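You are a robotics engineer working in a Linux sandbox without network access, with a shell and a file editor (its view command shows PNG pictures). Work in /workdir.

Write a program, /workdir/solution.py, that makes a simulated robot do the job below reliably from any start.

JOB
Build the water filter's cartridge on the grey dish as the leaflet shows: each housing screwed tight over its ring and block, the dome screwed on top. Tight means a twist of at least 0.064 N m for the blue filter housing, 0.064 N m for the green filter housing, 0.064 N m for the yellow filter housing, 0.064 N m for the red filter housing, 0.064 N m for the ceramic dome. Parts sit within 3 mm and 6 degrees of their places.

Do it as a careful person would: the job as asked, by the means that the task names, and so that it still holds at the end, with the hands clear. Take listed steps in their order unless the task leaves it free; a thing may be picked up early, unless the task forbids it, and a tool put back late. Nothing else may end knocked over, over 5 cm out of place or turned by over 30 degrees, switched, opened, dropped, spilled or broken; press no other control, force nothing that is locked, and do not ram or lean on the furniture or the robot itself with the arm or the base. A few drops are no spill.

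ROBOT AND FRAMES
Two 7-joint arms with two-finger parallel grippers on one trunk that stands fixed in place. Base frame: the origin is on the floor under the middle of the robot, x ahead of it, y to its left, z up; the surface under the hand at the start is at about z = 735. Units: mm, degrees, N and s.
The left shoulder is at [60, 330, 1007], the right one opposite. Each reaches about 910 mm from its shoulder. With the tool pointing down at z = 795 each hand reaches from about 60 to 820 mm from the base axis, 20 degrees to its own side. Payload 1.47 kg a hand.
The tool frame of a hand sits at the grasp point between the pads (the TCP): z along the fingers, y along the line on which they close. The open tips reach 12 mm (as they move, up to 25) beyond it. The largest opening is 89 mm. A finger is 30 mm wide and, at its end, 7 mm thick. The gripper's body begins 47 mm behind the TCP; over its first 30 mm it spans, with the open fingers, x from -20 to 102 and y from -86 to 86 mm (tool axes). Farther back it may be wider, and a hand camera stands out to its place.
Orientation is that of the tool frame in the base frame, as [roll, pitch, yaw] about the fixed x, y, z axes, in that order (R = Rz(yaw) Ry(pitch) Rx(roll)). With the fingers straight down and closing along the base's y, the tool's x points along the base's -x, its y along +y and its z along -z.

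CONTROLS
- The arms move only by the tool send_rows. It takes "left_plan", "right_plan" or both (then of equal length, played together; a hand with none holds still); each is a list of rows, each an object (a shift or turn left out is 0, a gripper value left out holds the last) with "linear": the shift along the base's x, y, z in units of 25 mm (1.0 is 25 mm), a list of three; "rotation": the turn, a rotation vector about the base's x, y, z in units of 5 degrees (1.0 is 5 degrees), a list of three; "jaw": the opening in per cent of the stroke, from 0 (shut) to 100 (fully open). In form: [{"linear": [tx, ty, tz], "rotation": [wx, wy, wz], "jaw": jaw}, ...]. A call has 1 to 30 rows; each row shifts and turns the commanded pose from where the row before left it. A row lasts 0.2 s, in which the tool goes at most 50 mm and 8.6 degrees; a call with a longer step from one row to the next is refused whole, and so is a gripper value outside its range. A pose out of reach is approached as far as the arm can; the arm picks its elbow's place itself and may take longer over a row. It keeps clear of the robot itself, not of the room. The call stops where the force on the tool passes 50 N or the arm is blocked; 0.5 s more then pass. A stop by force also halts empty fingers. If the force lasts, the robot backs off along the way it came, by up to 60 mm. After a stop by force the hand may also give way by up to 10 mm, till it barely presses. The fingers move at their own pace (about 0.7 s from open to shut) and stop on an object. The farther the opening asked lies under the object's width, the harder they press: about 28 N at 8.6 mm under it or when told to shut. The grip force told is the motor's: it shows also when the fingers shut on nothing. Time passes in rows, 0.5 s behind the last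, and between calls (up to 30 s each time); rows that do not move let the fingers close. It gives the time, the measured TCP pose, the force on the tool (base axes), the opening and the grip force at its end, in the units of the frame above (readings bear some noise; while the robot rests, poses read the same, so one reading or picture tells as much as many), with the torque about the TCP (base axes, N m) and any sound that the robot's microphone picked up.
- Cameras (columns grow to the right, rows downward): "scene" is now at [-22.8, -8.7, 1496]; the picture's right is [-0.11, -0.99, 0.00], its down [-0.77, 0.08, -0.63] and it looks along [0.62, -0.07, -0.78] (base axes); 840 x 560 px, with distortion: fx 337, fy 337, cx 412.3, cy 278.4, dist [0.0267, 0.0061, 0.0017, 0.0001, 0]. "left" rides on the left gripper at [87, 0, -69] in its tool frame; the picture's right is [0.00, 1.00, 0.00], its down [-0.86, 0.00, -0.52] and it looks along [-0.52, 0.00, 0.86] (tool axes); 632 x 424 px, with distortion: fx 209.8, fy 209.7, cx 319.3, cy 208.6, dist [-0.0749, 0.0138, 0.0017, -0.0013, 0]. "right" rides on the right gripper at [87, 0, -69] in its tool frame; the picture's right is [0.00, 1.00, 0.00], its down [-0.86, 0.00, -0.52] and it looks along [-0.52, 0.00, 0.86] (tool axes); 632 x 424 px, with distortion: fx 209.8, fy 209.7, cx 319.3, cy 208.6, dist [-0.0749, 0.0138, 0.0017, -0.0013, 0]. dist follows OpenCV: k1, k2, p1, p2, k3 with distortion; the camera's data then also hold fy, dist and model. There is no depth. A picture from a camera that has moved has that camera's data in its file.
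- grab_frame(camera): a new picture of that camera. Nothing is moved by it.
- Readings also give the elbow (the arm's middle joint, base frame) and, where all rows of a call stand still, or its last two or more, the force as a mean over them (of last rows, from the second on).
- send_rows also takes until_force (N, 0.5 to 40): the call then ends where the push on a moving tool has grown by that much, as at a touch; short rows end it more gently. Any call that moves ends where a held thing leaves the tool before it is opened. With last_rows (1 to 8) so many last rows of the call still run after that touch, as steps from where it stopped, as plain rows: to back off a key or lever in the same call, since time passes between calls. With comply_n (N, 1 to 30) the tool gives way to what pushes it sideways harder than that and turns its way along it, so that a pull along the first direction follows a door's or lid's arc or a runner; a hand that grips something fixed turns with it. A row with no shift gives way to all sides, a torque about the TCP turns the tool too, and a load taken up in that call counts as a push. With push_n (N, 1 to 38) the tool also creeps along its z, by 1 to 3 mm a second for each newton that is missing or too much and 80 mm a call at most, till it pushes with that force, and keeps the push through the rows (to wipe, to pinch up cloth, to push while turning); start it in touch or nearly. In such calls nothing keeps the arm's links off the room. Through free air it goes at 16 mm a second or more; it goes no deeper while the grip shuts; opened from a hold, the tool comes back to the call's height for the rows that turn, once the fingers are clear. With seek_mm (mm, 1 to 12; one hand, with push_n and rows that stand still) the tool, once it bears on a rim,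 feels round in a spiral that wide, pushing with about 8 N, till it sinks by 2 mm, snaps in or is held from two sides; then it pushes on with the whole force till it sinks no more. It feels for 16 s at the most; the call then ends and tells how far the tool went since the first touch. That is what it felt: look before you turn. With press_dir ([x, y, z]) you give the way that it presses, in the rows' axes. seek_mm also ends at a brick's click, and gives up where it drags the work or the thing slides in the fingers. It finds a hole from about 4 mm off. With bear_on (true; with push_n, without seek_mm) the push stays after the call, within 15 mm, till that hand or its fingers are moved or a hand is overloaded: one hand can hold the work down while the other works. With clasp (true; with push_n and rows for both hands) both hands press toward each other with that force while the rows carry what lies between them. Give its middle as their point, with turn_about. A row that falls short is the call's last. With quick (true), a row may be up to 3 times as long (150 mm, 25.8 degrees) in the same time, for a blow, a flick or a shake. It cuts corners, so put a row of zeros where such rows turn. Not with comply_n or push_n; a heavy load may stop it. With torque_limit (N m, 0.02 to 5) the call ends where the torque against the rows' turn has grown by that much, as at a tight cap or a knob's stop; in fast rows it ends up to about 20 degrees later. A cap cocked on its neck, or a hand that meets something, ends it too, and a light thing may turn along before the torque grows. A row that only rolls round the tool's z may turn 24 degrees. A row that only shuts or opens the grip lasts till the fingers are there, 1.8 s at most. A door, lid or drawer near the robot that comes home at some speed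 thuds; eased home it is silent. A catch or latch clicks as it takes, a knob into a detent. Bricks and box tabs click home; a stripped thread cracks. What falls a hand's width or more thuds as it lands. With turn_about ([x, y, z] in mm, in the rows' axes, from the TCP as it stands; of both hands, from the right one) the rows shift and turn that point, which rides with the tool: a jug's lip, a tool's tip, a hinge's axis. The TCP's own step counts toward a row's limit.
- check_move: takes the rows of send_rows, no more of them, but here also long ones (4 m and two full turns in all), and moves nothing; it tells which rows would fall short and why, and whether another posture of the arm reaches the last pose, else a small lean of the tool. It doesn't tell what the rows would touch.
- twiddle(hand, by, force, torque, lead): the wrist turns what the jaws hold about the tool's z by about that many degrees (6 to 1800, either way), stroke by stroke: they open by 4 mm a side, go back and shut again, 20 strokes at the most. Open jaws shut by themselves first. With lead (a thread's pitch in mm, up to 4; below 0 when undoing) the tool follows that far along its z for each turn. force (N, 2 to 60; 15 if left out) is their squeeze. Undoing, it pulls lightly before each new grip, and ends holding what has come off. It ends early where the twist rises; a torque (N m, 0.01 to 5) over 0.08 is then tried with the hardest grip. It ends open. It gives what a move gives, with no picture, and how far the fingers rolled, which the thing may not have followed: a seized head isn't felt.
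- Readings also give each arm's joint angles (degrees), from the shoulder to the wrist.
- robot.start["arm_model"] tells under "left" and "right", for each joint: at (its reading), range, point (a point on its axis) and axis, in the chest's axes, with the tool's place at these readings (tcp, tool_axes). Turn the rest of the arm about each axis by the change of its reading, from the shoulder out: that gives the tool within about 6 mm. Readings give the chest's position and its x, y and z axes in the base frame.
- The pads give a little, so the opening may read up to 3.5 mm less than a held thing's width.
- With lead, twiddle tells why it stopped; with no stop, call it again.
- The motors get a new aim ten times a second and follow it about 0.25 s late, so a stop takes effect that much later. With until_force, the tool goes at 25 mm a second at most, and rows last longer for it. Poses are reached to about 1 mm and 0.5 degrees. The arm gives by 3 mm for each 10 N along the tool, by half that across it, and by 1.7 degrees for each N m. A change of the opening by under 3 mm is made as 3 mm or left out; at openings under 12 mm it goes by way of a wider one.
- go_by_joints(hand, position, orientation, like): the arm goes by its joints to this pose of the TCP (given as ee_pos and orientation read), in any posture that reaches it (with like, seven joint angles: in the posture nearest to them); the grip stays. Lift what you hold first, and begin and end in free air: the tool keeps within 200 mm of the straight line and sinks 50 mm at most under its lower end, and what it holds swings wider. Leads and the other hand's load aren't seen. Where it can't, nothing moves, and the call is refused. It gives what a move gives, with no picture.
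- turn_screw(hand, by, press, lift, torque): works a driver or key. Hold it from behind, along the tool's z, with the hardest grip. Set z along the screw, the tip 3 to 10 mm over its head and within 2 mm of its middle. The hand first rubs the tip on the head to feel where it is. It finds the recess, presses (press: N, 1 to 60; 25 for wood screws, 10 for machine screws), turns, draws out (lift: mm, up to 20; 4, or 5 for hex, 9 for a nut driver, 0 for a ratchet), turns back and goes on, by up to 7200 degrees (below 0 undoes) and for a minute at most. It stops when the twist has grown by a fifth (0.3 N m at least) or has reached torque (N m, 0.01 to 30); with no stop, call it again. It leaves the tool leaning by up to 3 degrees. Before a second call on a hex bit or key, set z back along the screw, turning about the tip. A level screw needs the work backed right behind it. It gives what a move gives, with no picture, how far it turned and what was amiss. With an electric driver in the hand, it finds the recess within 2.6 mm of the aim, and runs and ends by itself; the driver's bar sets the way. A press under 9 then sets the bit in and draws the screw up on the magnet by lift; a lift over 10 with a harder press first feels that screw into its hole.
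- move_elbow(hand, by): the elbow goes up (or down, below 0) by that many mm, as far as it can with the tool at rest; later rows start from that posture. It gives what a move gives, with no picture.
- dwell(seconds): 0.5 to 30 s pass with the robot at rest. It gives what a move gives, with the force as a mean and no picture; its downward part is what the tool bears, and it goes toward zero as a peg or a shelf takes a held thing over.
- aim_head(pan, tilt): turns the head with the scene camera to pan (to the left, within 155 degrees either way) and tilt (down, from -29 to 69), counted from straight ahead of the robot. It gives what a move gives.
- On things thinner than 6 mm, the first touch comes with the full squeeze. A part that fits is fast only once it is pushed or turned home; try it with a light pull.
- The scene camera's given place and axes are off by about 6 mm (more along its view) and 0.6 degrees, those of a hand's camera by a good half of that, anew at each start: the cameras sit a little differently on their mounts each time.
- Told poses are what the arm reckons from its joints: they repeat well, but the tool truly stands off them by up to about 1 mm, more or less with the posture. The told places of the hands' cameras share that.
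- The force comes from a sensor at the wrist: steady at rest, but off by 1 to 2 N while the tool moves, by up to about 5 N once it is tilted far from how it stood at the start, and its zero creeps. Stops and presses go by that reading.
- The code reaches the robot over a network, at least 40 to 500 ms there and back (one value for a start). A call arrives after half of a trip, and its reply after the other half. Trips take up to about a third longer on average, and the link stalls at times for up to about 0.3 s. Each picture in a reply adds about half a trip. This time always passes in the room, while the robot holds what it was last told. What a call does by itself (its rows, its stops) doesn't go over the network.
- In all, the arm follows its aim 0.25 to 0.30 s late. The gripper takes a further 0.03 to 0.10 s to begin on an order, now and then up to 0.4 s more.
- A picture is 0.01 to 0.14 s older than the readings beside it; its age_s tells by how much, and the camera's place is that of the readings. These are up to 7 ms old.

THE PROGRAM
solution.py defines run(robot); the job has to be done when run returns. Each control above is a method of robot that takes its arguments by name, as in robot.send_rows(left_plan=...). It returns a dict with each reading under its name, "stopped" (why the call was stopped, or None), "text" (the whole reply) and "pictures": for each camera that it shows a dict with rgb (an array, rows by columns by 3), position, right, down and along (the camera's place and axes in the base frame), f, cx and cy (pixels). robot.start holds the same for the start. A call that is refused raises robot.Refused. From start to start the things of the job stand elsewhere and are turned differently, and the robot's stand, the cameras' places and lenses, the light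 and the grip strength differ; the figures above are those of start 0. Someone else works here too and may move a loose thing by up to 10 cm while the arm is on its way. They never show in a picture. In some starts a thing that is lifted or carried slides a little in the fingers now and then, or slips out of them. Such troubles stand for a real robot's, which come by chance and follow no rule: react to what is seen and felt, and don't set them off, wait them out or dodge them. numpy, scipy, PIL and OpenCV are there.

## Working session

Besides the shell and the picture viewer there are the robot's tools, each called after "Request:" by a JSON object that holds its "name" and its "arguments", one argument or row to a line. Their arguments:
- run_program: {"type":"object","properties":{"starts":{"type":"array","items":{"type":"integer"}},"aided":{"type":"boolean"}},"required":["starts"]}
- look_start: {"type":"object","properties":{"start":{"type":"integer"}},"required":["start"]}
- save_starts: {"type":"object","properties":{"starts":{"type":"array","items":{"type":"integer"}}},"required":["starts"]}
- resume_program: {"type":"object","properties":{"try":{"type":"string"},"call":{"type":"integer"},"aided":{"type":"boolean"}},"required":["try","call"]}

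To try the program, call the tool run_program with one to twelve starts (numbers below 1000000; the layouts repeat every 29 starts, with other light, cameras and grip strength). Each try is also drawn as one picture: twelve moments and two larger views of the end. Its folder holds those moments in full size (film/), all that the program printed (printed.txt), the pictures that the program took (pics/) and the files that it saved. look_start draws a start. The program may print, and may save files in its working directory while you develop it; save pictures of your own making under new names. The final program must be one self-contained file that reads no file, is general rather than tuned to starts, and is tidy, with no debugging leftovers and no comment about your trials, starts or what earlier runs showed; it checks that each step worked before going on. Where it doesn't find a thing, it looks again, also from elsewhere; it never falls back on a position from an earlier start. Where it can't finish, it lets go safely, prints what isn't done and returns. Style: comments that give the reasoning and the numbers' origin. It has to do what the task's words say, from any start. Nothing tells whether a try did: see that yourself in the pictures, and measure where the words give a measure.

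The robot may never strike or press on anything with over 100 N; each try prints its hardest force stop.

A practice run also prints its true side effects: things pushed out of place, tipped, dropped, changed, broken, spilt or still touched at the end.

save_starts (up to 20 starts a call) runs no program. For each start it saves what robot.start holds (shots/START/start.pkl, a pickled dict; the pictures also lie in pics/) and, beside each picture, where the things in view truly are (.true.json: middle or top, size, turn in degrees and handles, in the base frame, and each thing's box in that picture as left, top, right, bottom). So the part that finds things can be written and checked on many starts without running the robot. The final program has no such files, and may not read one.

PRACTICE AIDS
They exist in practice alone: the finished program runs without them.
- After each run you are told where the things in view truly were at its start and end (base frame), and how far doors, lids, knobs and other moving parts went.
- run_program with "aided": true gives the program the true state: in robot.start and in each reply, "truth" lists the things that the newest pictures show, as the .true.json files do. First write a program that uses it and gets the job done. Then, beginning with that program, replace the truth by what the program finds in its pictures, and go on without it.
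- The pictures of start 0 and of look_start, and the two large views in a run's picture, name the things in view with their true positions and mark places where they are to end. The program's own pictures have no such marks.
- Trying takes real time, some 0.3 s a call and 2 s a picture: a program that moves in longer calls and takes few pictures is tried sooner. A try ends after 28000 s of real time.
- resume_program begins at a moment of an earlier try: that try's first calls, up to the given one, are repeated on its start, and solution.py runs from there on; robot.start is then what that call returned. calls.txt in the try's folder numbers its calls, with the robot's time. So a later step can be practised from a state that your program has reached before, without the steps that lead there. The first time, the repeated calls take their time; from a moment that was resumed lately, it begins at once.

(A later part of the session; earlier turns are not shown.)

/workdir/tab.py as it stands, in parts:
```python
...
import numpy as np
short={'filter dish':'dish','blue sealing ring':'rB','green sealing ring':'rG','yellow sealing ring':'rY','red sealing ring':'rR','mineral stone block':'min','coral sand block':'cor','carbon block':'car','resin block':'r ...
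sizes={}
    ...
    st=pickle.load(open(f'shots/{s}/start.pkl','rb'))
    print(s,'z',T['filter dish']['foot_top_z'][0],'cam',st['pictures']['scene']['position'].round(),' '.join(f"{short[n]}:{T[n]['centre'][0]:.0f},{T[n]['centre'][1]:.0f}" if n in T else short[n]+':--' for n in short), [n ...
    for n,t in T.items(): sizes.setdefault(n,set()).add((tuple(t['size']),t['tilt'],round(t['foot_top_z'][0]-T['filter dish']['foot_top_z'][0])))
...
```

View /workdir/pics/m1.png

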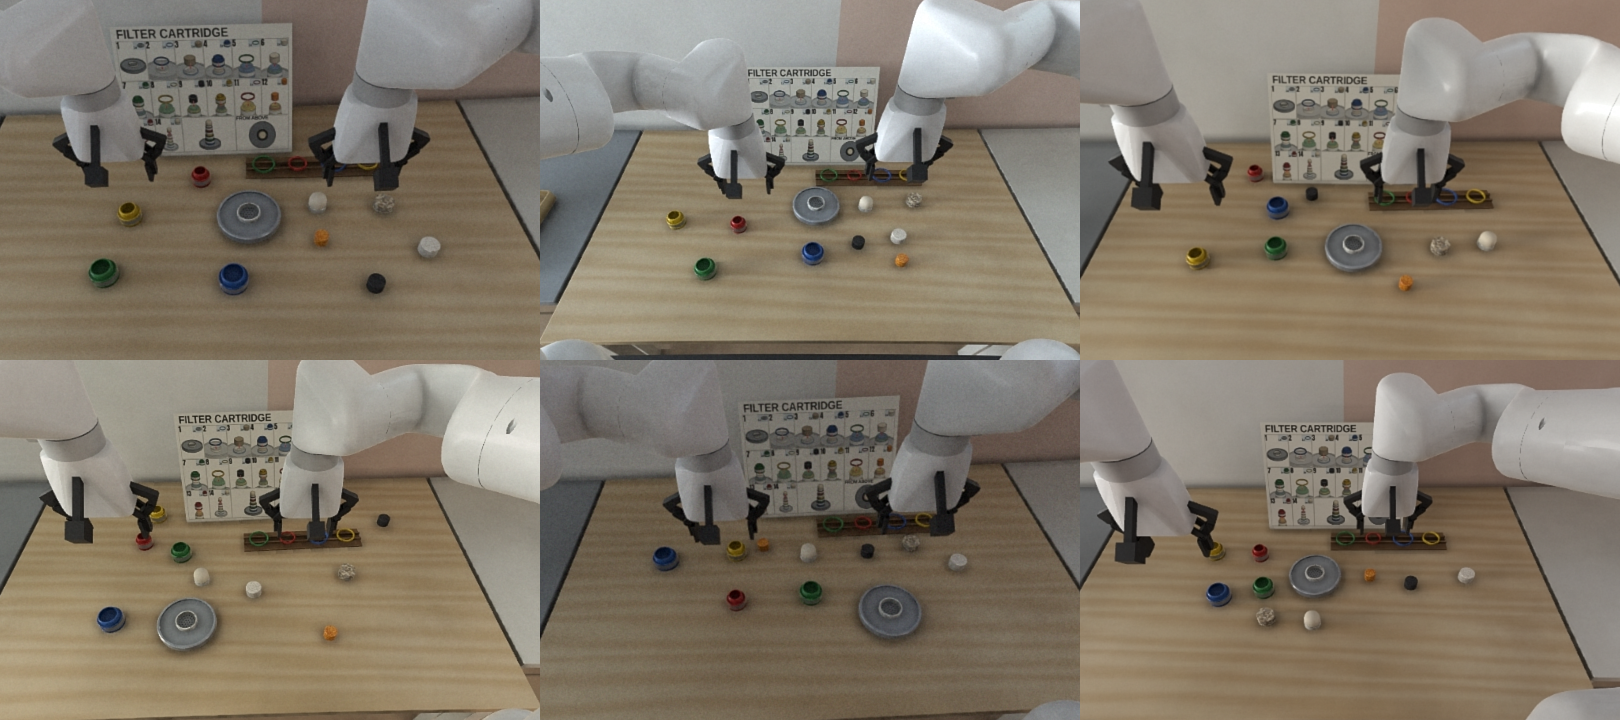

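```bash
cd /workdir; mkdir -p dev; cat > dev/base.py <<'E'
import numpy as np, cv2, pickle
from scipy.spatial.transform import Rotation as Rot
DOWN = Rot.from_euler('xyz',[180,0,180],degrees=True)
def down(yaw=0,pitch=0):
    return Rot.from_euler('z',yaw,degrees=True)*Rot.from_euler('y',-pitch,degrees=True)*DOWN
class B:
    def __init__(s,robot):
        s.r=robot; s.last=robot.start; s.n=0; s.truth={}
        s.take(robot.start)
    def take(s,rep):
        if 'left_ee_pos' in rep: s.last=rep
        tr=rep.get('truth')
        if tr:
            for t in (tr['things'] if isinstance(tr,dict) else tr): s.truth[t['name']]=t
        return rep
    def pos(s,h): return np.array(s.last[h+'_ee_pos'],float)
    def rot(s,h): return Rot.from_euler('xyz',s.last[h+'_orientation'],degrees=True)
    def show(s,h,tag=''):
        l=s.last
        print(tag,'t',l['time_s'],l[h+'_ee_pos'],l[h+'_orientation'],'F',l[h+'_ft_force'],'T',l[h+'_torque'],'w',l[h+'_gripper_width'],'g',l[h+'_grip_force'],l['stopped'],l.get('sound',''))
    def move(s,h,p=None,R=None,jaw=None,step=40,hold=0,**kw):
        p0,R0=s.pos(h),s.rot(h)
        d=(np.array(p,float)-p0) if p is not None else np.zeros(3)
        w=np.degrees((R*R0.inv()).as_rotvec()) if R is not None else np.zeros(3)
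        n=int(max(1,np.ceil(np.linalg.norm(d)/step),np.ceil(np.linalg.norm(w)/8)))
        row={'linear':list(d/n/25),'rotation':list(w/n/5)}
        if jaw is not None: row['jaw']=float(np.clip(jaw/89*100,0,100))
        rows=[row]*n+[{}]*hold
        while rows:
            rep=s.take(s.r.send_rows(**{h+'_plan':rows[:30]},**kw)); rows=rows[30:]
            if rep['stopped']: break
        return rep
    def pic(s,c,tag=None):
        rep=s.take(s.r.grab_frame(camera=c)); p=rep['pictures'][c]
        if tag:
            pickle.dump((p,dict(s.truth),{k:v for k,v in s.last.items() if k!='pictures'}),open(tag+'.pkl','wb'))
        return p
E
cat dev/base.py > solution.py; cat >> solution.py <<'E'
def run(robot):
    b=B(robot)
    print(robot.start.get('truth'))
    print([a for a in dir(robot) if not a.startswith('_')])
    rep=b.move('left',[700,200,950],down(0,45))
    print(rep.keys(), rep['text'], list(rep['pictures']))
    i=0
    for z in (1000,900):
        for y in (220,90,-40):
            b.move('left',[760+(z-900)*0.3,y,z],down(0,45)); b.show('left')
            b.pic('left',f'leaf{i}'); i+=1
    print(robot.grab_frame(camera='scene')['text'])
    b.move('left',[600,0,950],down(0,0))
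    for n,h in (('filter dish','left'),('blue filter housing','left'),('red filter housing','left')):
        c=b.truth[n]['centre']
        b.move(h,[c[0],c[1],850],down(0,0))
        b.move(h,[c[0]+10,c[1],800],down(0,0)); b.pic(h,n.replace(' ','_'))
        b.move(h,[c[0]+40,c[1],800],down(0,-25)); b.pic(h,n.replace(' ','_')+'2')
        b.move(h,[c[0],c[1],850],down(0,0))
    b.move('left',[450,350,1000],down(0,0))
    h='right'
    for n in ('blue sealing ring','red sealing ring','ceramic dome','mineral stone block'):
        c=b.truth[n]['centre']
        b.move(h,[c[0],c[1],850],down(0,0))
        b.move(h,[c[0]+10,c[1],775],down(0,0)); b.show(h); b.pic(h,n.replace(' ','_'))
        b.move(h,[c[0],c[1],850],down(0,0))
    print(robot.check_move(right_plan=[{'linear':[30,0,0]}]))
E
```

```text
(no output)
```

Request:
{"name": "run_program", "arguments": {
  "starts": [0],
  "aided": true
}}

```text
start 0: the program ran to its end; ended at 53 s after 51 calls; force stops 0; side effects: none; picture: runs/004_start0/film.png
truly, at the start (base frame, mm): filter dish middle [521.0, 17.0, 749.0], turned -179.0 degrees; blue sealing ring middle [729.0, -255.0, 751.0], turned -90.0 degrees; mineral stone block middle [516.0, -167.0, 747.0], turned -7.0 degrees; green sealing ring middle [729.0, -80.0, 751.0], turned -90.0 degrees; coral sand block middle [818.0, -388.0, 747.0], turned -86.0 degrees; yellow sealing ring middle [729.0, -340.0, 751.0], turned -90.0 degrees; carbon block middle [696.0, -426.0, 747.0], turned -15.0 degrees; red sealing ring middle [729.0, -165.0, 751.0], turned -90.0 degrees; resin block middle [463.0, -297.0, 747.0], turned -24.0 degrees; blue filter housing middle [681.0, 52.0, 754.0], turned 41.0 degrees; green filter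 housing middle [689.0, 158.0, 754.0], turned 2.0 degrees; yellow filter housing middle [661.0, 296.0, 754.0], turned -82.0 degrees; red filter housing middle [509.0, 223.0, 754.0], turned -100.0 degrees; ceramic dome middle [604.0, -197.0, 756.0], turned -65.0 degrees
truly, at the end (base frame, mm): filter dish middle [521.0, 17.0, 749.0], turned -179.0 degrees; blue sealing ring middle [729.0, -255.0, 751.0], turned -90.0 degrees; mineral stone block middle [516.0, -167.0, 747.0], turned -7.0 degrees; green sealing ring middle [729.0, -80.0, 751.0], turned -90.0 degrees; carbon block middle [696.0, -426.0, 747.0], turned -15.0 degrees; red sealing ring middle [729.0, -165.0, 751.0], turned -90.0 degrees; resin block middle [463.0, -297.0, 747.0], turned -24.0 degrees; blue filter housing middle [681.0, 52.0, 754.0], turned 41.0 degrees; green filter housing middle [689.0, 158.0, 754.0], turned 2.0 degrees; yellow filter housing middle [661.0, 296.0, 754.0], turned -82.0 degrees; red filter housing middle [509.0, 223.0, 754.0], turned -100.0 degrees; ceramic dome middle [604.0, -197.0, 756.0], turned -65.0 degrees; wooden drainer middle [729.0, -210.0, 742.0], turned -90.0 degrees; leaflet middle [896.0, 5.0, 868.0], turned -90.0 degrees
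row 1: joint 7 at its end (1 is at the shoulder); short by 516.0 mm and 0.0 degrees; no clear posture reaches the last pose from here)', 'truth': [{'name': 'filter dish', 'centre': [521.0, 17.0, 749.0], 'size': [144.0, 144.0, 28.0], 'yaw': -179.0, 'tilt': 0, 'foot_top_z': [735.0, 763.0]}, {'name': 'blue sealing ring', 'centre': [729.0, -255.0, 751.0], 'size': [61.0, 61.0, 5.0], 'yaw': -90.0, 'tilt': 0, 'foot_top_z': [749.0, 754.0]}, {'name': 'mineral stone block', 'centre': [516.0, -167.0, 747.0], 'size': [45.0, 45.0, 25.0], 'yaw': -7.0, 'tilt': 0, 'foot_top_z': [735.0, 760.0]}, {'name': 'green sealing ring', 'centre': [729.0, -80.0, 751.0], 'size': [56.0, 56.0, 5.0], 'yaw': -90.0, 'tilt': 0, 'foot_top_z': [749.0, 754.0]}, {'name': 'coral sand block', 'centre': [818.0, -388.0, 747.0], 'size': [40.0, 40.0, 25.0], 'yaw': -86.0, 'tilt': 0, 'foot_top_z': [735.0, 760.0]}, {'name': 'yellow sealing ring', 'centre': [729.0, -340.0, 751.0], 'size': [51.0, 51.0, 5.0], 'yaw': -90.0, 'tilt': 0, 'foot_top_z': [749.0, 754.0]}, {'name': 'carbon block', 'centre': [696.0, -426.0, 747.0], 'size': [35.0, 35.0, 25.0], 'yaw': -15.0, 'tilt': 0, 'foot_top_z': [735.0, 760.0]}, {'name': 'red sealing ring', 'centre': [729.0, -165.0, 751.0], 'size': [46.0, 46.0, 5.0], 'yaw': -90.0, 'tilt': 0, 'foot_top_z': [749.0, 754.0]}, {'name': 'resin block', 'centre': [463.0, -297.0, 747.0], 'size': [30.0, 30.0, 25.0], 'yaw': -24.0, 'tilt': 0, 'foot_top_z': [735.0, 760.0]}, {'name': 'blue filter housing', 'centre': [681.0, 52.0, 754.0], 'size': [60.0, 60.0, 38.0], 'yaw': 41.0, 'tilt': 0, 'foot_top_z': [735.0, 773.0]}, {'name': 'green filter housing', 'centre': [689.0, 158.0, 754.0], 'size': [55.0, 55.0, 38.0], 'yaw': 2.0, 'tilt': 0, 'foot_top_z': [735.0, 773.0]}, {'name': 'yellow filter housing', 'centre': [661.0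, 296.0, 754.0], 'size': [50.0, 50.0, 38.0], 'yaw': -82.0, 'tilt': 0, 'foot_top_z': [735.0, 773.0]}, {'name': 'red filter housing', 'centre': [509.0, 223.0, 754.0], 'size': [45.0, 45.0, 38.0], 'yaw': -100.0, 'tilt': 0, 'foot_top_z': [735.0, 773.0]}, {'name': 'ceramic dome', 'centre': [604.0, -197.0, 756.0], 'size': [42.0, 42.0, 42.0], 'yaw': -65.0, 'tilt': 0, 'foot_top_z': [735.0, 777.0]}, {'name': 'wooden drainer', 'centre': [729.0, -210.0, 742.0], 'size': [350.0, 72.0, 14.0], 'yaw': -90.0, 'tilt': 0, 'foot_top_z': [735.0, 749.0]}, {'name': 'leaflet', 'centre': [896.0, 5.0, 868.0], 'size': [420.0, 193.0, 265.0], 'yaw': -90.0, 'tilt': 0, 'foot_top_z': [735.0, 1000.0]}], 'pictures': {}}
```

```bash
cd /workdir/runs/004_start0; cut -c1-600 printed.txt; ls . pics; head -20 calls.txt | cut -c1-200; python3 -c "
import pickle,numpy as np
from PIL import Image
W=Image.new('RGB',(632*3,424*2))
for i in range(6):
    p=pickle.load(open(f'leaf{i}.pkl','rb'))[0]
    W.paste(Image.fromarray(p['rgb'][::-1,::-1]),((i%3)*632,(i//3)*424))
W.save('/workdir/pics/m1.png')
"
```

```text
[{'name': 'filter dish', 'centre': [521.0, 17.0, 749.0], 'size': [144.0, 144.0, 28.0], 'yaw': -179.0, 'tilt': 0, 'foot_top_z': [735.0, 763.0]}, {'name': 'blue sealing ring', 'centre': [729.0, -255.0, 751.0], 'size': [61.0, 61.0, 5.0], 'yaw': -90.0, 'tilt': 0, 'foot_top_z': [749.0, 754.0]}, {'name': 'mineral stone block', 'centre': [516.0, -167.0, 747.0], 'size': [45.0, 45.0, 25.0], 'yaw': -7.0, 'tilt': 0, 'foot_top_z': [735.0, 760.0]}, {'name': 'green sealing ring', 'centre': [729.0, -80.0, 751.0], 'size': [56.0, 56.0, 5.0], 'yaw': -90.0, 'tilt': 0, 'foot_top_z': [749.0, 754.0]}, {'name': 'cor
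['Refused', 'start']
dict_keys(['stopped', 'text', 'time_s', 'left_ee_pos', 'left_orientation', 'left_ft_force', 'left_torque', 'left_gripper_width', 'left_grip_force', 'left_joint angles', 'left_elbow', 'right_ee_pos', 'right_orientation', 'right_ft_force', 'right_torque', 'right_gripper_width', 'right_grip_force', 'right_joint angles', 'right_elbow', "left joints allow a turn about the tool's z of", 'chest position', 'chest axes', 'head pan, tilt', 'truth', 'pictures']) time_s: 2.3
left_ee_pos: [700.8, 199.9, 950.5]
left_orientation: [179.9, 44.9, -179.9]
left_ft_force: [0.5, 0.2, 0.2]
left_torque: [-0.06, 0.06, -0.02]
left_gripper_width: 88.9
left_grip_force: 0.0
left_joint angles: [34.0, 18.7, -26.2, 117.7, -30.1, 1.3, -137.7]
left_elbow: [188.0, 272.0, 1268.9]
right_ee_pos: [337.9, -618.6, 1025.4]
right_orientation: [180.0, 0.0, 180.0]
right_ft_force: [0.0, -0.1, -0.1]
right_torque: [0.0, -0.01, 0.0]
right_gripper_width: 88.9
right_grip_force: 0.1
right_joint angles: [-54.8, -15.2, 7.8, 122.9, 2.1, 72.2, 132.1]
right_elbow: [49.9, -303.9, 1303.1]
left joints allow a turn about the tool's z of: [60.0, -360.0]
chest position: [0.0, -0.1, 1006.9]
chest axes: [[1.0, 0.0, -0.0001], [0.0, 1.0, 0.0], [0.0001, 0.0, 1.0]]
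head pan, tilt: [-6.3, 51.1] []
 t 3.4 [789.4, 219.2, 998.7] [-180.0, 44.8, -180.0] F [0.6, 0.1, 0.4] T [-0.06, 0.09, 0.0] w 88.9 g 0.1 None 
 t 5.1 [789.5, 90.0, 1001.2] [-180.0, 45.5, 179.9] F [0.4, 0.1, -0.1] T [-0.07, 0.03, 0.0] w 88.9 g 0.1 None 
 t 6.5 [790.8, -38.4, 999.6] [179.9, 44.9, -179.9] F [0.8, 0.5, 0.7] T [-0.08, 0.14, -0.04] w 88.9 g 0.0 None 
 t 9.3 [760.2, 218.5, 900.8] [-180.0, 45.0, 180.0] F [0.9, 0.5, 0.2] T [-0.09, 0.1, -0.02] w 88.9 g 0.1 None 
 t 10.7 [760.2, 92.0, 900.8] [179.9, 45.0, -179.9] F [1.2, 0.7, 0.5] T [-0.08, 0.15, -0.03] w 88.9 g 0.0 None 
 t 12.9 [759.6, -40.1, 898.9] [-179.8, 44.9, 180.0] F [0.8, 0.3, 0.4] T [-0.06, 0.11, -0.01] w 88.9 g 0.0 None 
taken
 t 40.5 [738.6, -255.3, 773.9] [180.0, 0.0, 180.0] F [-0.2, -0.3, -0.2] T [0.03, -0.03, 0.01] w 88.9 g 0.1 None 
 t 45.4 [739.3, -163.7, 775.5] [180.0, 0.0, 180.0] F [0.1, -0.1, 0.2] T [0.01, 0.02, 0.0] w 88.9 g 0.0 None 
 t 49.0 [613.8, -196.8, 775.2] [180.0, 0.0, 180.0] F [-0.2, -0.1, 0.1] T [0.01, -0.02, 0.01] w 88.9 g 0.1 None 
 t 52.3 [525.6, -166.4, 774.8] [-179.8, -0.4, 180.0] F [0.1, -0.4, 0.0] T [0.05, 0.03, 0.0] w 88.9 g 0.0 None 
{'stopped': None, 'text': 'right hand would fall short: row 1 (row 1: joint 7 at its end (1 is at the shoulder); short by 516.0 mm and 0.0 degrees; no clear posture reaches the last pose from here)', 'right hand would fall short': 'row 1 (row 1: joint 7 at its end (1 is at the shoulder); short by 516.0 mm and 0.0 degrees; no clear posture reaches the last pose from here)', 'truth': [{'name': 'filter dish', 'centre': [521.0, 17.0, 749.0], 'size': [144.0, 144.0, 28.0], 'yaw': -179.0, 'tilt': 0, 'foot_top_z': [735.0, 763.0]}, {'name': 'blue sealing ring', 'centre': [729.0, -255.0, 751.0], 'size':
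.:
blue_filter_housing.pkl
blue_filter_housing2.pkl
blue_sealing_ring.pkl
calls.txt
ceramic_dome.pkl
film
film.png
filter_dish.pkl
filter_dish2.pkl
leaf0.pkl
leaf1.pkl
leaf2.pkl
leaf3.pkl
leaf4.pkl
leaf5.pkl
mineral_stone_block.pkl
pics
printed.txt
red_filter_housing.pkl
red_filter_housing2.pkl
red_sealing_ring.pkl
solution.py

pics:
000_left.json
000_left.png
000_right.json
000_right.png
000_scene.json
000_scene.png
003_left.json
003_left.png
006_left.json
006_left.png
008_left.json
008_left.png
010_left.json
010_left.png
013_left.json
013_left.png
015_left.json
015_left.png
016_scene.json
016_scene.png
021_left.json
021_left.png
023_left.json
023_left.png
028_left.json
028_left.png
030_left.json
030_left.png
035_left.json
035_left.png
037_left.json
037_left.png
043_right.json
043_right.png
048_right.json
048_right.png
053_right.json
053_right.png
057_right.json
057_right.png
1 2.3 s send_rows
2 3.4 s send_rows
3 3.5 s grab_frame
4 5.1 s send_rows
5 5.1 s grab_frame
6 6.5 s send_rows
7 6.6 s grab_frame
8 9.3 s send_rows
9 9.3 s grab_frame
10 10.7 s send_rows
11 10.8 s grab_frame
12 12.9 s send_rows
13 13.0 s grab_frame
14 13.1 s grab_frame
15 15.6 s send_rows
16 17.0 s send_rows
17 18.7 s send_rows
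18 18.8 s grab_frame
19 20.2 s send_rows
20 20.3 s grab_frame
```

View /workdir/pics/m1.png

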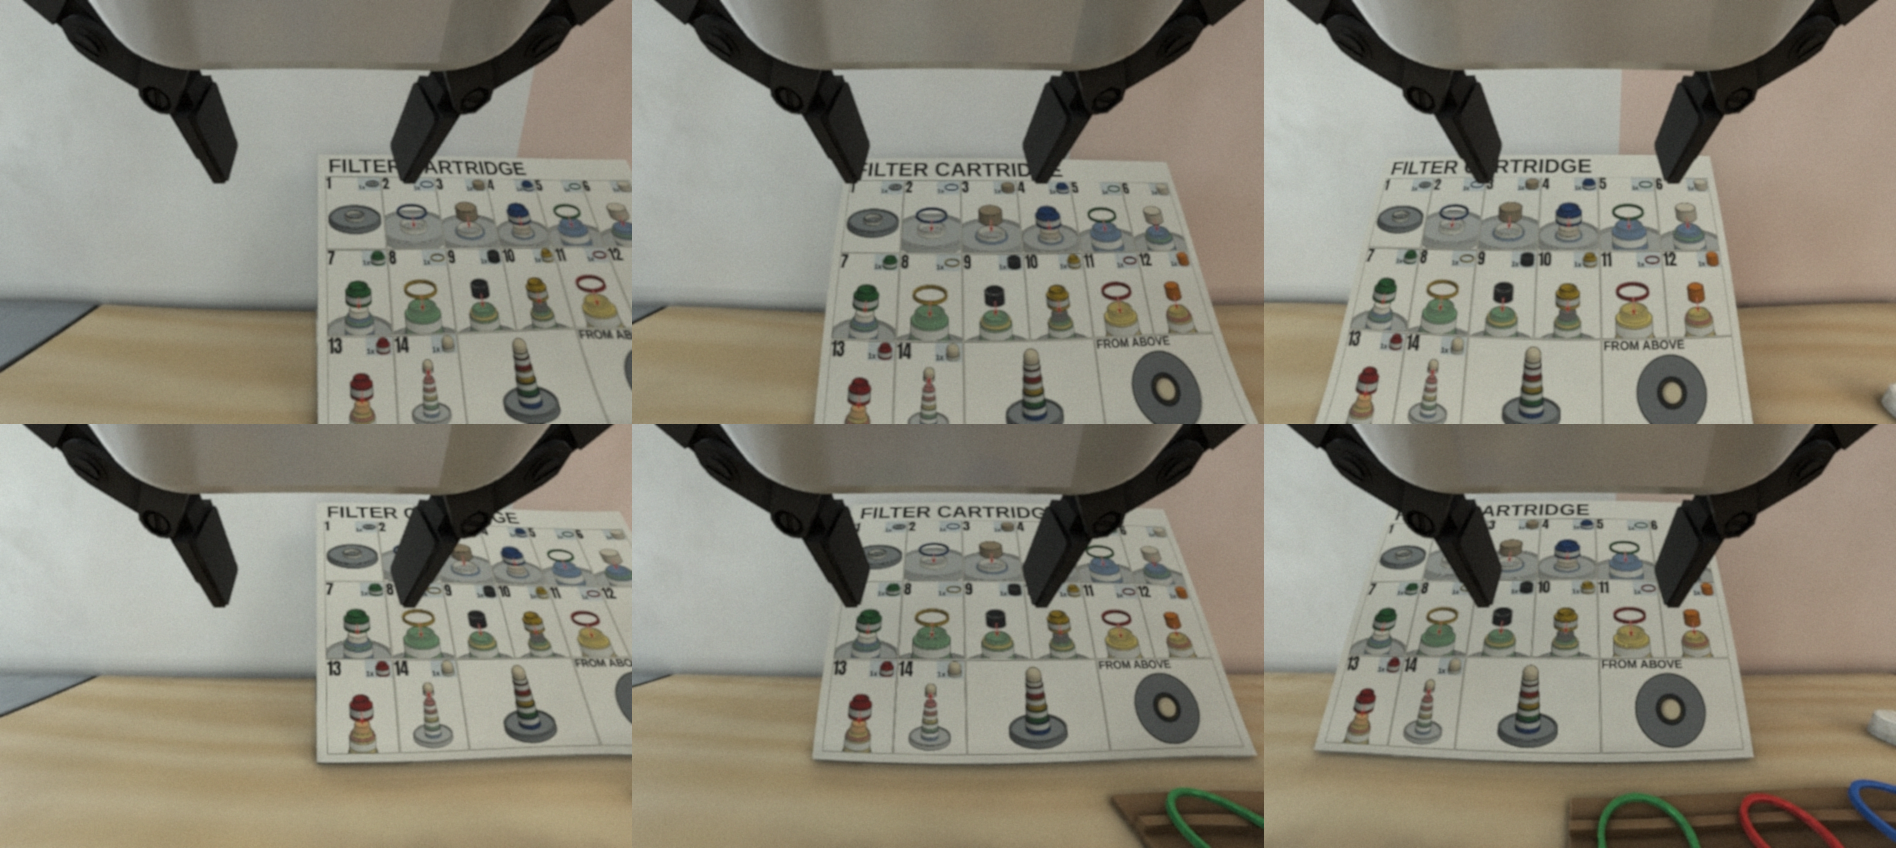

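```bash
cd /workdir/runs/004_start0; python3 -c "
import pickle,numpy as np
from PIL import Image
p=pickle.load(open('leaf1.pkl','rb'))[0]
Image.fromarray(p['rgb'][::-1,::-1]).crop((180,150,610,424)).resize((1720,1096),Image.BICUBIC).save('/workdir/pics/m1.png')
N=['filter_dish','filter_dish2','blue_filter_housing','blue_filter_housing2','red_filter_housing','blue_sealing_ring','red_sealing_ring','ceramic_dome','mineral_stone_block']
W=Image.new('RGB',(600*3,520*3))
for i,n in enumerate(N):
    p=pickle.load(open(n+'.pkl','rb'))[0]
    W.paste(Image.fromarray(p['rgb'][::-1,::-1]).crop((163,110,463,370)).resize((600,520),Image.BICUBIC),((i%3)*600,(i//3)*520))
W.save('/workdir/pics/m2.png')
"
```

```text
(no output)
```

View /workdir/pics/m1.png

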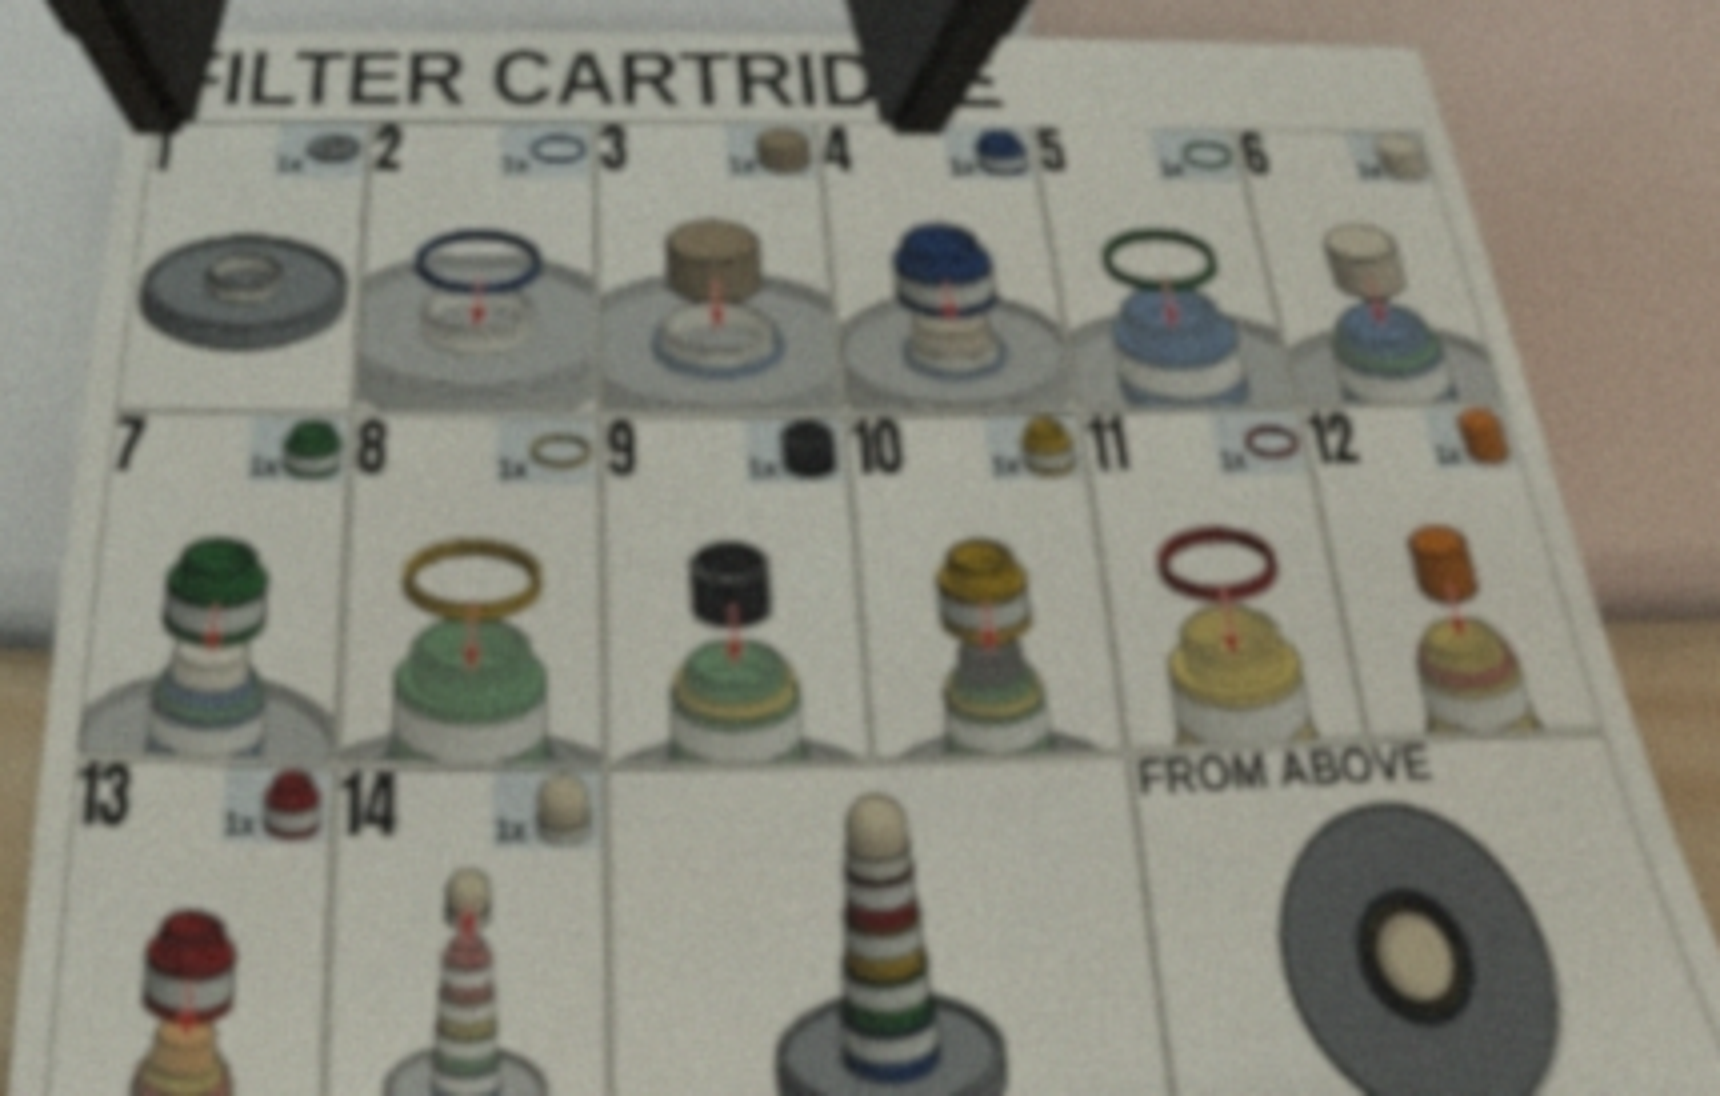

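View /workdir/pics/m2.png

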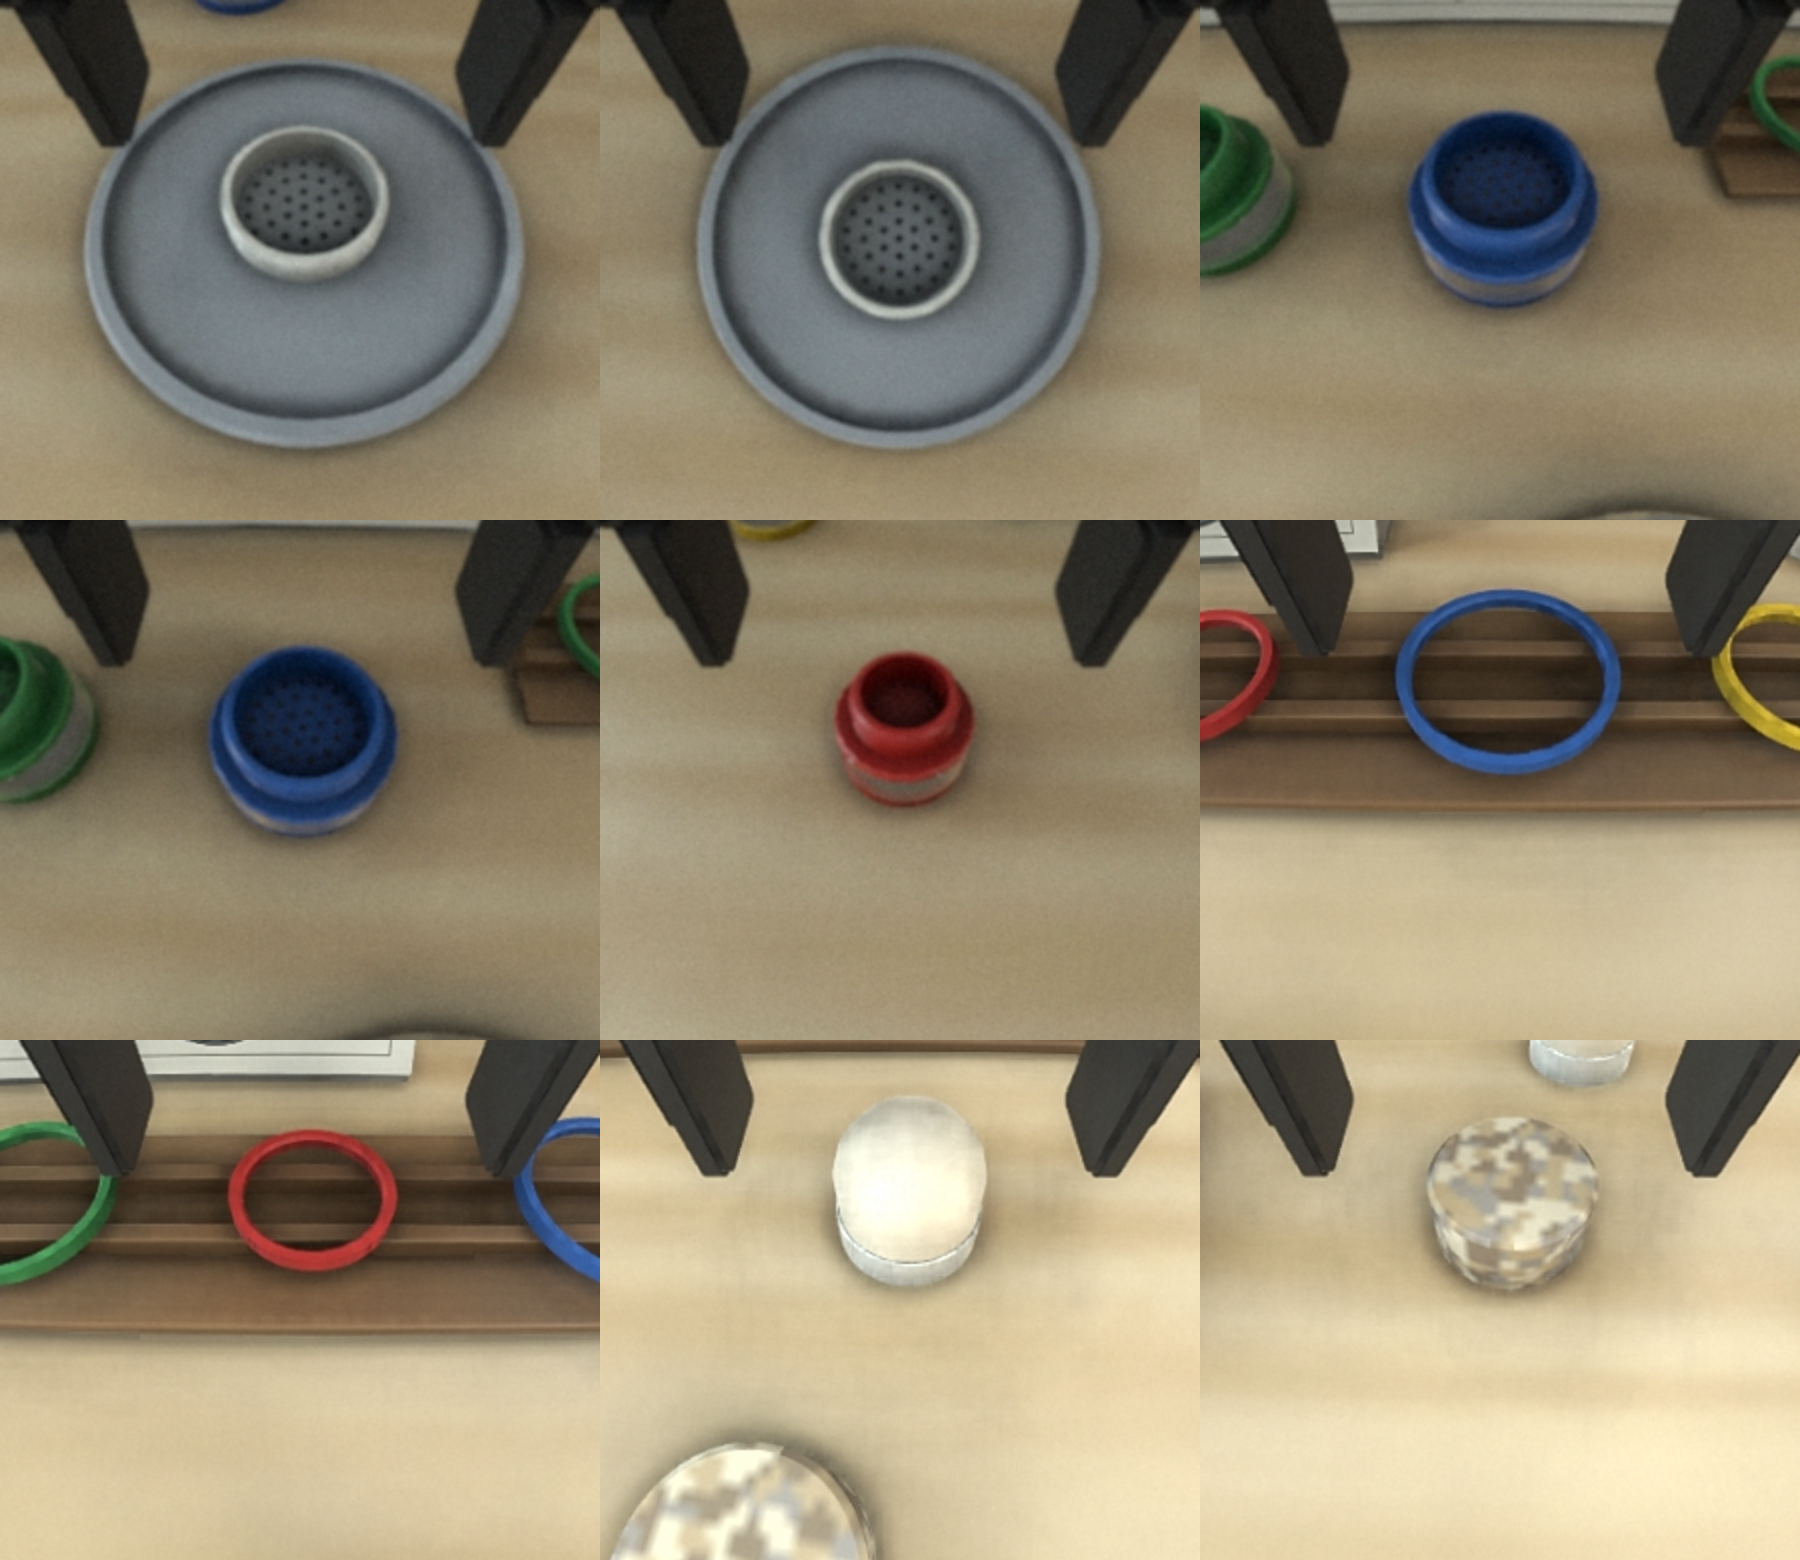

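```bash
cd /workdir; cat dev/base.py > solution.py; cat >> solution.py <<'E'
def camto(b,h,cam,R):
    return b.move(h,np.array(cam,float)-R.apply([87,0,-69]),R)
def run(robot):
    b=B(robot)
    def spin(h,n,zs):
        c=b.truth[n]['centre']
        b.move(h,[c[0],c[1],860],down(0,0))
        for z in zs:
            for yaw in ((-30,60,150) if h=='left' else (30,-60,-150)):
                b.move(h,None,down(yaw/2,0))
                b.move(h,[c[0],c[1],z],down(yaw,0),hold=2); b.pic(h,f"spin_{h}_{n.replace(' ','_')}_{z}_{yaw}"); print(h,yaw,b.last[h+'_joint angles'],b.last[h+'_ee_pos'],b.last[h+'_orientation'])
        b.move(h,[c[0],c[1],860],down(0,0))
    def side(h,n,d,yaw=0):
        c=np.array(b.truth[n]['centre']); u=np.array([np.cos(np.radians(yaw)),np.sin(np.radians(yaw)),0])
        p=c-d*u
        camto(b,h,[p[0],p[1],900],down(yaw,59))
        camto(b,h,[p[0],p[1],775],down(yaw,59)); b.move(h,hold=1); b.show(h)
        b.pic(h,'side_'+n.replace(' ','_'))
        camto(b,h,[p[0],p[1],900],down(yaw,59))
    b.move('right',[400,-450,1000],down())
    h='left'
    spin(h,'filter dish',(785,850))
    spin(h,'red filter housing',(795,))
    spin(h,'green filter housing',(795,))
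    spin(h,'blue filter housing',(795,))
    spin(h,'ceramic dome',(795,))
    side(h,'ceramic dome',65)
    side(h,'red filter housing',65,-10)
    side(h,'green filter housing',70)
    side(h,'filter dish',105,-30)
    b.move('left',[450,400,1000],down())
    h='right'
    spin(h,'filter dish',(785,850))
    spin(h,'blue sealing ring',(775,))
    spin(h,'mineral stone block',(780,))
    side(h,'blue sealing ring',80)
    side(h,'mineral stone block',65,30)
    b.move('left',[500,100,900],down(0),jaw=30)
    camto(b,h,[500,-110,890],down(90,59)); b.pic(h,'finger1')
    b.move('left',[500,60,900],down(-90),jaw=30); b.pic(h,'finger2')
    b.pic('scene')
E
```

```text
(no output)
```

Request:
{"name": "run_program", "arguments": {
  "starts": [21],
  "aided": true
}}

```text
start 21: the program ran to its end; ended at 238 s after 144 calls; force stops 0; side effects: none; picture: runs/005_start21/film.png
truly, at the start (base frame, mm): filter dish middle [595.0, 56.0, 749.0], turned -96.0 degrees; blue sealing ring middle [729.0, -155.0, 751.0], turned -90.0 degrees; mineral stone block middle [427.0, -75.0, 747.0], turned 56.0 degrees; green sealing ring middle [729.0, 20.0, 751.0], turned -90.0 degrees; coral sand block middle [476.0, 7.0, 747.0], turned 77.0 degrees; yellow sealing ring middle [729.0, -240.0, 751.0], turned -90.0 degrees; carbon block middle [865.0, -249.0, 747.0], turned -2.0 degrees; red sealing ring middle [729.0, -65.0, 751.0], turned -90.0 degrees; resin block middle [684.0, -322.0, 747.0], turned 56.0 degrees; blue filter housing middle [644.0, 382.0, 754.0], turned -166.0 degrees; green filter housing middle [557.0, 226.0, 754.0], turned -105.0 degrees; yellow filter housing middle [658.0, 242.0, 754.0], turned 142.0 degrees; red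 filter housing middle [422.0, 344.0, 754.0], turned 35.0 degrees; ceramic dome middle [411.0, 94.0, 756.0], turned -119.0 degrees
truly, at the end (base frame, mm): filter dish middle [595.0, 56.0, 749.0], turned -96.0 degrees; blue sealing ring middle [729.0, -155.0, 751.0], turned -90.0 degrees; mineral stone block middle [427.0, -75.0, 747.0], turned 56.0 degrees; green sealing ring middle [729.0, 20.0, 751.0], turned -90.0 degrees; coral sand block middle [476.0, 7.0, 747.0], turned 77.0 degrees; yellow sealing ring middle [729.0, -240.0, 751.0], turned -90.0 degrees; carbon block middle [865.0, -249.0, 747.0], turned -2.0 degrees; red sealing ring middle [729.0, -65.0, 751.0], turned -90.0 degrees; resin block middle [684.0, -322.0, 747.0], turned 56.0 degrees; blue filter housing middle [644.0, 382.0, 754.0], turned -166.0 degrees; green filter housing middle [557.0, 226.0, 754.0], turned -105.0 degrees; yellow filter housing middle [658.0, 242.0, 754.0], turned 142.0 degrees; red filter housing middle [422.0, 344.0, 754.0], turned 35.0 degrees; ceramic dome middle [411.0, 94.0, 756.0], turned -119.0 degrees; wooden drainer middle [729.0, -110.0, 742.0], turned -90.0 degrees; leaflet middle [884.0, 70.0, 868.0], turned -91.0 degrees
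.8, 0.0, -30.1]
left -30 [121.3, -90.2, -84.8, 92.9, -89.7, 95.3, -175.4] [644.0, 382.3, 794.5] [-179.7, -0.2, 150.3]
left 60 [121.1, -89.7, -85.2, 93.4, -89.3, 95.0, -85.6] [642.9, 381.7, 795.8] [179.9, 0.0, -120.1]
left 150 [121.3, -89.6, -85.3, 93.1, -89.3, 94.8, 4.5] [644.3, 381.8, 794.8] [180.0, 0.1, -29.9]
left -30 [134.4, -90.8, -84.1, 131.1, -86.6, 95.2, -124.3] [410.9, 94.2, 795.1] [179.9, -0.3, 150.1]
left 60 [134.0, -89.1, -84.8, 131.5, -86.0, 93.1, -34.6] [411.1, 93.4, 794.8] [-179.8, -0.1, -120.2]
left 150 [133.6, -86.0, -85.9, 131.6, -84.4, 90.4, 55.3] [410.7, 94.9, 794.5] [-179.9, -0.1, -30.0]
 t 129.1 [450.0, 93.7, 814.2] [-180.0, 58.9, 179.7] F [-1.7, -0.5, -0.5] T [0.09, -0.15, 0.13] w 88.9 g 0.1 None 
 t 138.3 [460.7, 338.7, 814.7] [179.7, 58.6, 169.8] F [-1.8, -0.8, -0.3] T [0.12, -0.13, 0.22] w 88.9 g 0.1 None 
 t 145.5 [590.9, 226.9, 813.9] [179.9, 59.2, 179.9] F [-2.0, -0.6, -0.3] T [0.11, -0.14, 0.15] w 88.9 g 0.0 None 
 t 153.4 [594.5, 56.8, 814.6] [-180.0, 58.7, 149.8] F [-1.4, -1.1, -0.3] T [0.11, -0.11, 0.29] w 88.9 g 0.1 None 
right 30 [-104.9, -93.8, 80.7, 70.7, 97.1, 97.3, 155.0] [594.3, 55.3, 785.2] [179.7, 0.3, -149.9]
right -60 [-104.8, -89.9, 86.0, 70.2, 91.6, 93.9, 175.0] [594.6, 55.0, 785.3] [179.7, -0.1, -169.9]
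right -150 [-104.8, -89.9, 86.0, 70.2, 91.6, 93.9, 175.0] [594.6, 55.0, 785.3] [179.7, -0.1, -169.9]
right 30 [-106.1, -84.2, 83.4, 67.5, 87.3, 98.2, 155.8] [595.4, 55.7, 849.3] [179.8, 0.2, -149.9]
right -60 [-106.1, -84.9, 82.3, 67.4, 88.4, 98.9, 175.4] [595.1, 56.0, 849.4] [179.9, 0.1, -169.4]
right -150 [-106.1, -84.9, 82.3, 67.4, 88.4, 98.9, 175.4] [595.1, 56.0, 849.4] [179.9, 0.1, -169.4]
right 30 [-135.1, -89.7, 87.7, 54.6, 91.0, 92.3, 140.8] [729.0, -155.0, 774.5] [180.0, -0.2, -150.5]
right -60 [-134.7, -89.3, 88.6, 55.4, 90.2, 91.5, 175.4] [729.2, -155.8, 774.6] [-179.9, 0.1, 174.5]
right -150 [-134.7, -89.3, 88.6, 55.4, 90.2, 91.5, 175.4] [729.2, -155.8, 774.6] [-179.9, 0.1, 174.5]
right 30 [-69.0, -92.6, 86.0, 126.6, 89.6, 94.6, 134.7] [427.0, -75.1, 779.4] [-179.8, 0.0, -150.1]
right -60 [-68.6, -91.2, 86.7, 126.5, 88.8, 93.3, 175.3] [426.0, -73.3, 778.8] [-179.8, 0.1, 169.6]
right -150 [-68.7, -91.2, 86.7, 126.5, 88.8, 93.3, 175.3] [425.8, -73.2, 778.7] [-179.8, 0.0, 169.6]
 t 216.5 [752.8, -155.1, 813.9] [-179.9, 59.0, -179.7] F [0.0, 0.2, 0.6] T [-0.02, 0.07, 0.01] w 88.9 g 0.0 None 
 t 224.2 [461.9, -55.6, 814.3] [-180.0, 59.0, -149.8] F [0.0, 0.2, 0.5] T [-0.04, 0.07, 0.03] w 88.9 g 0.0 None
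```

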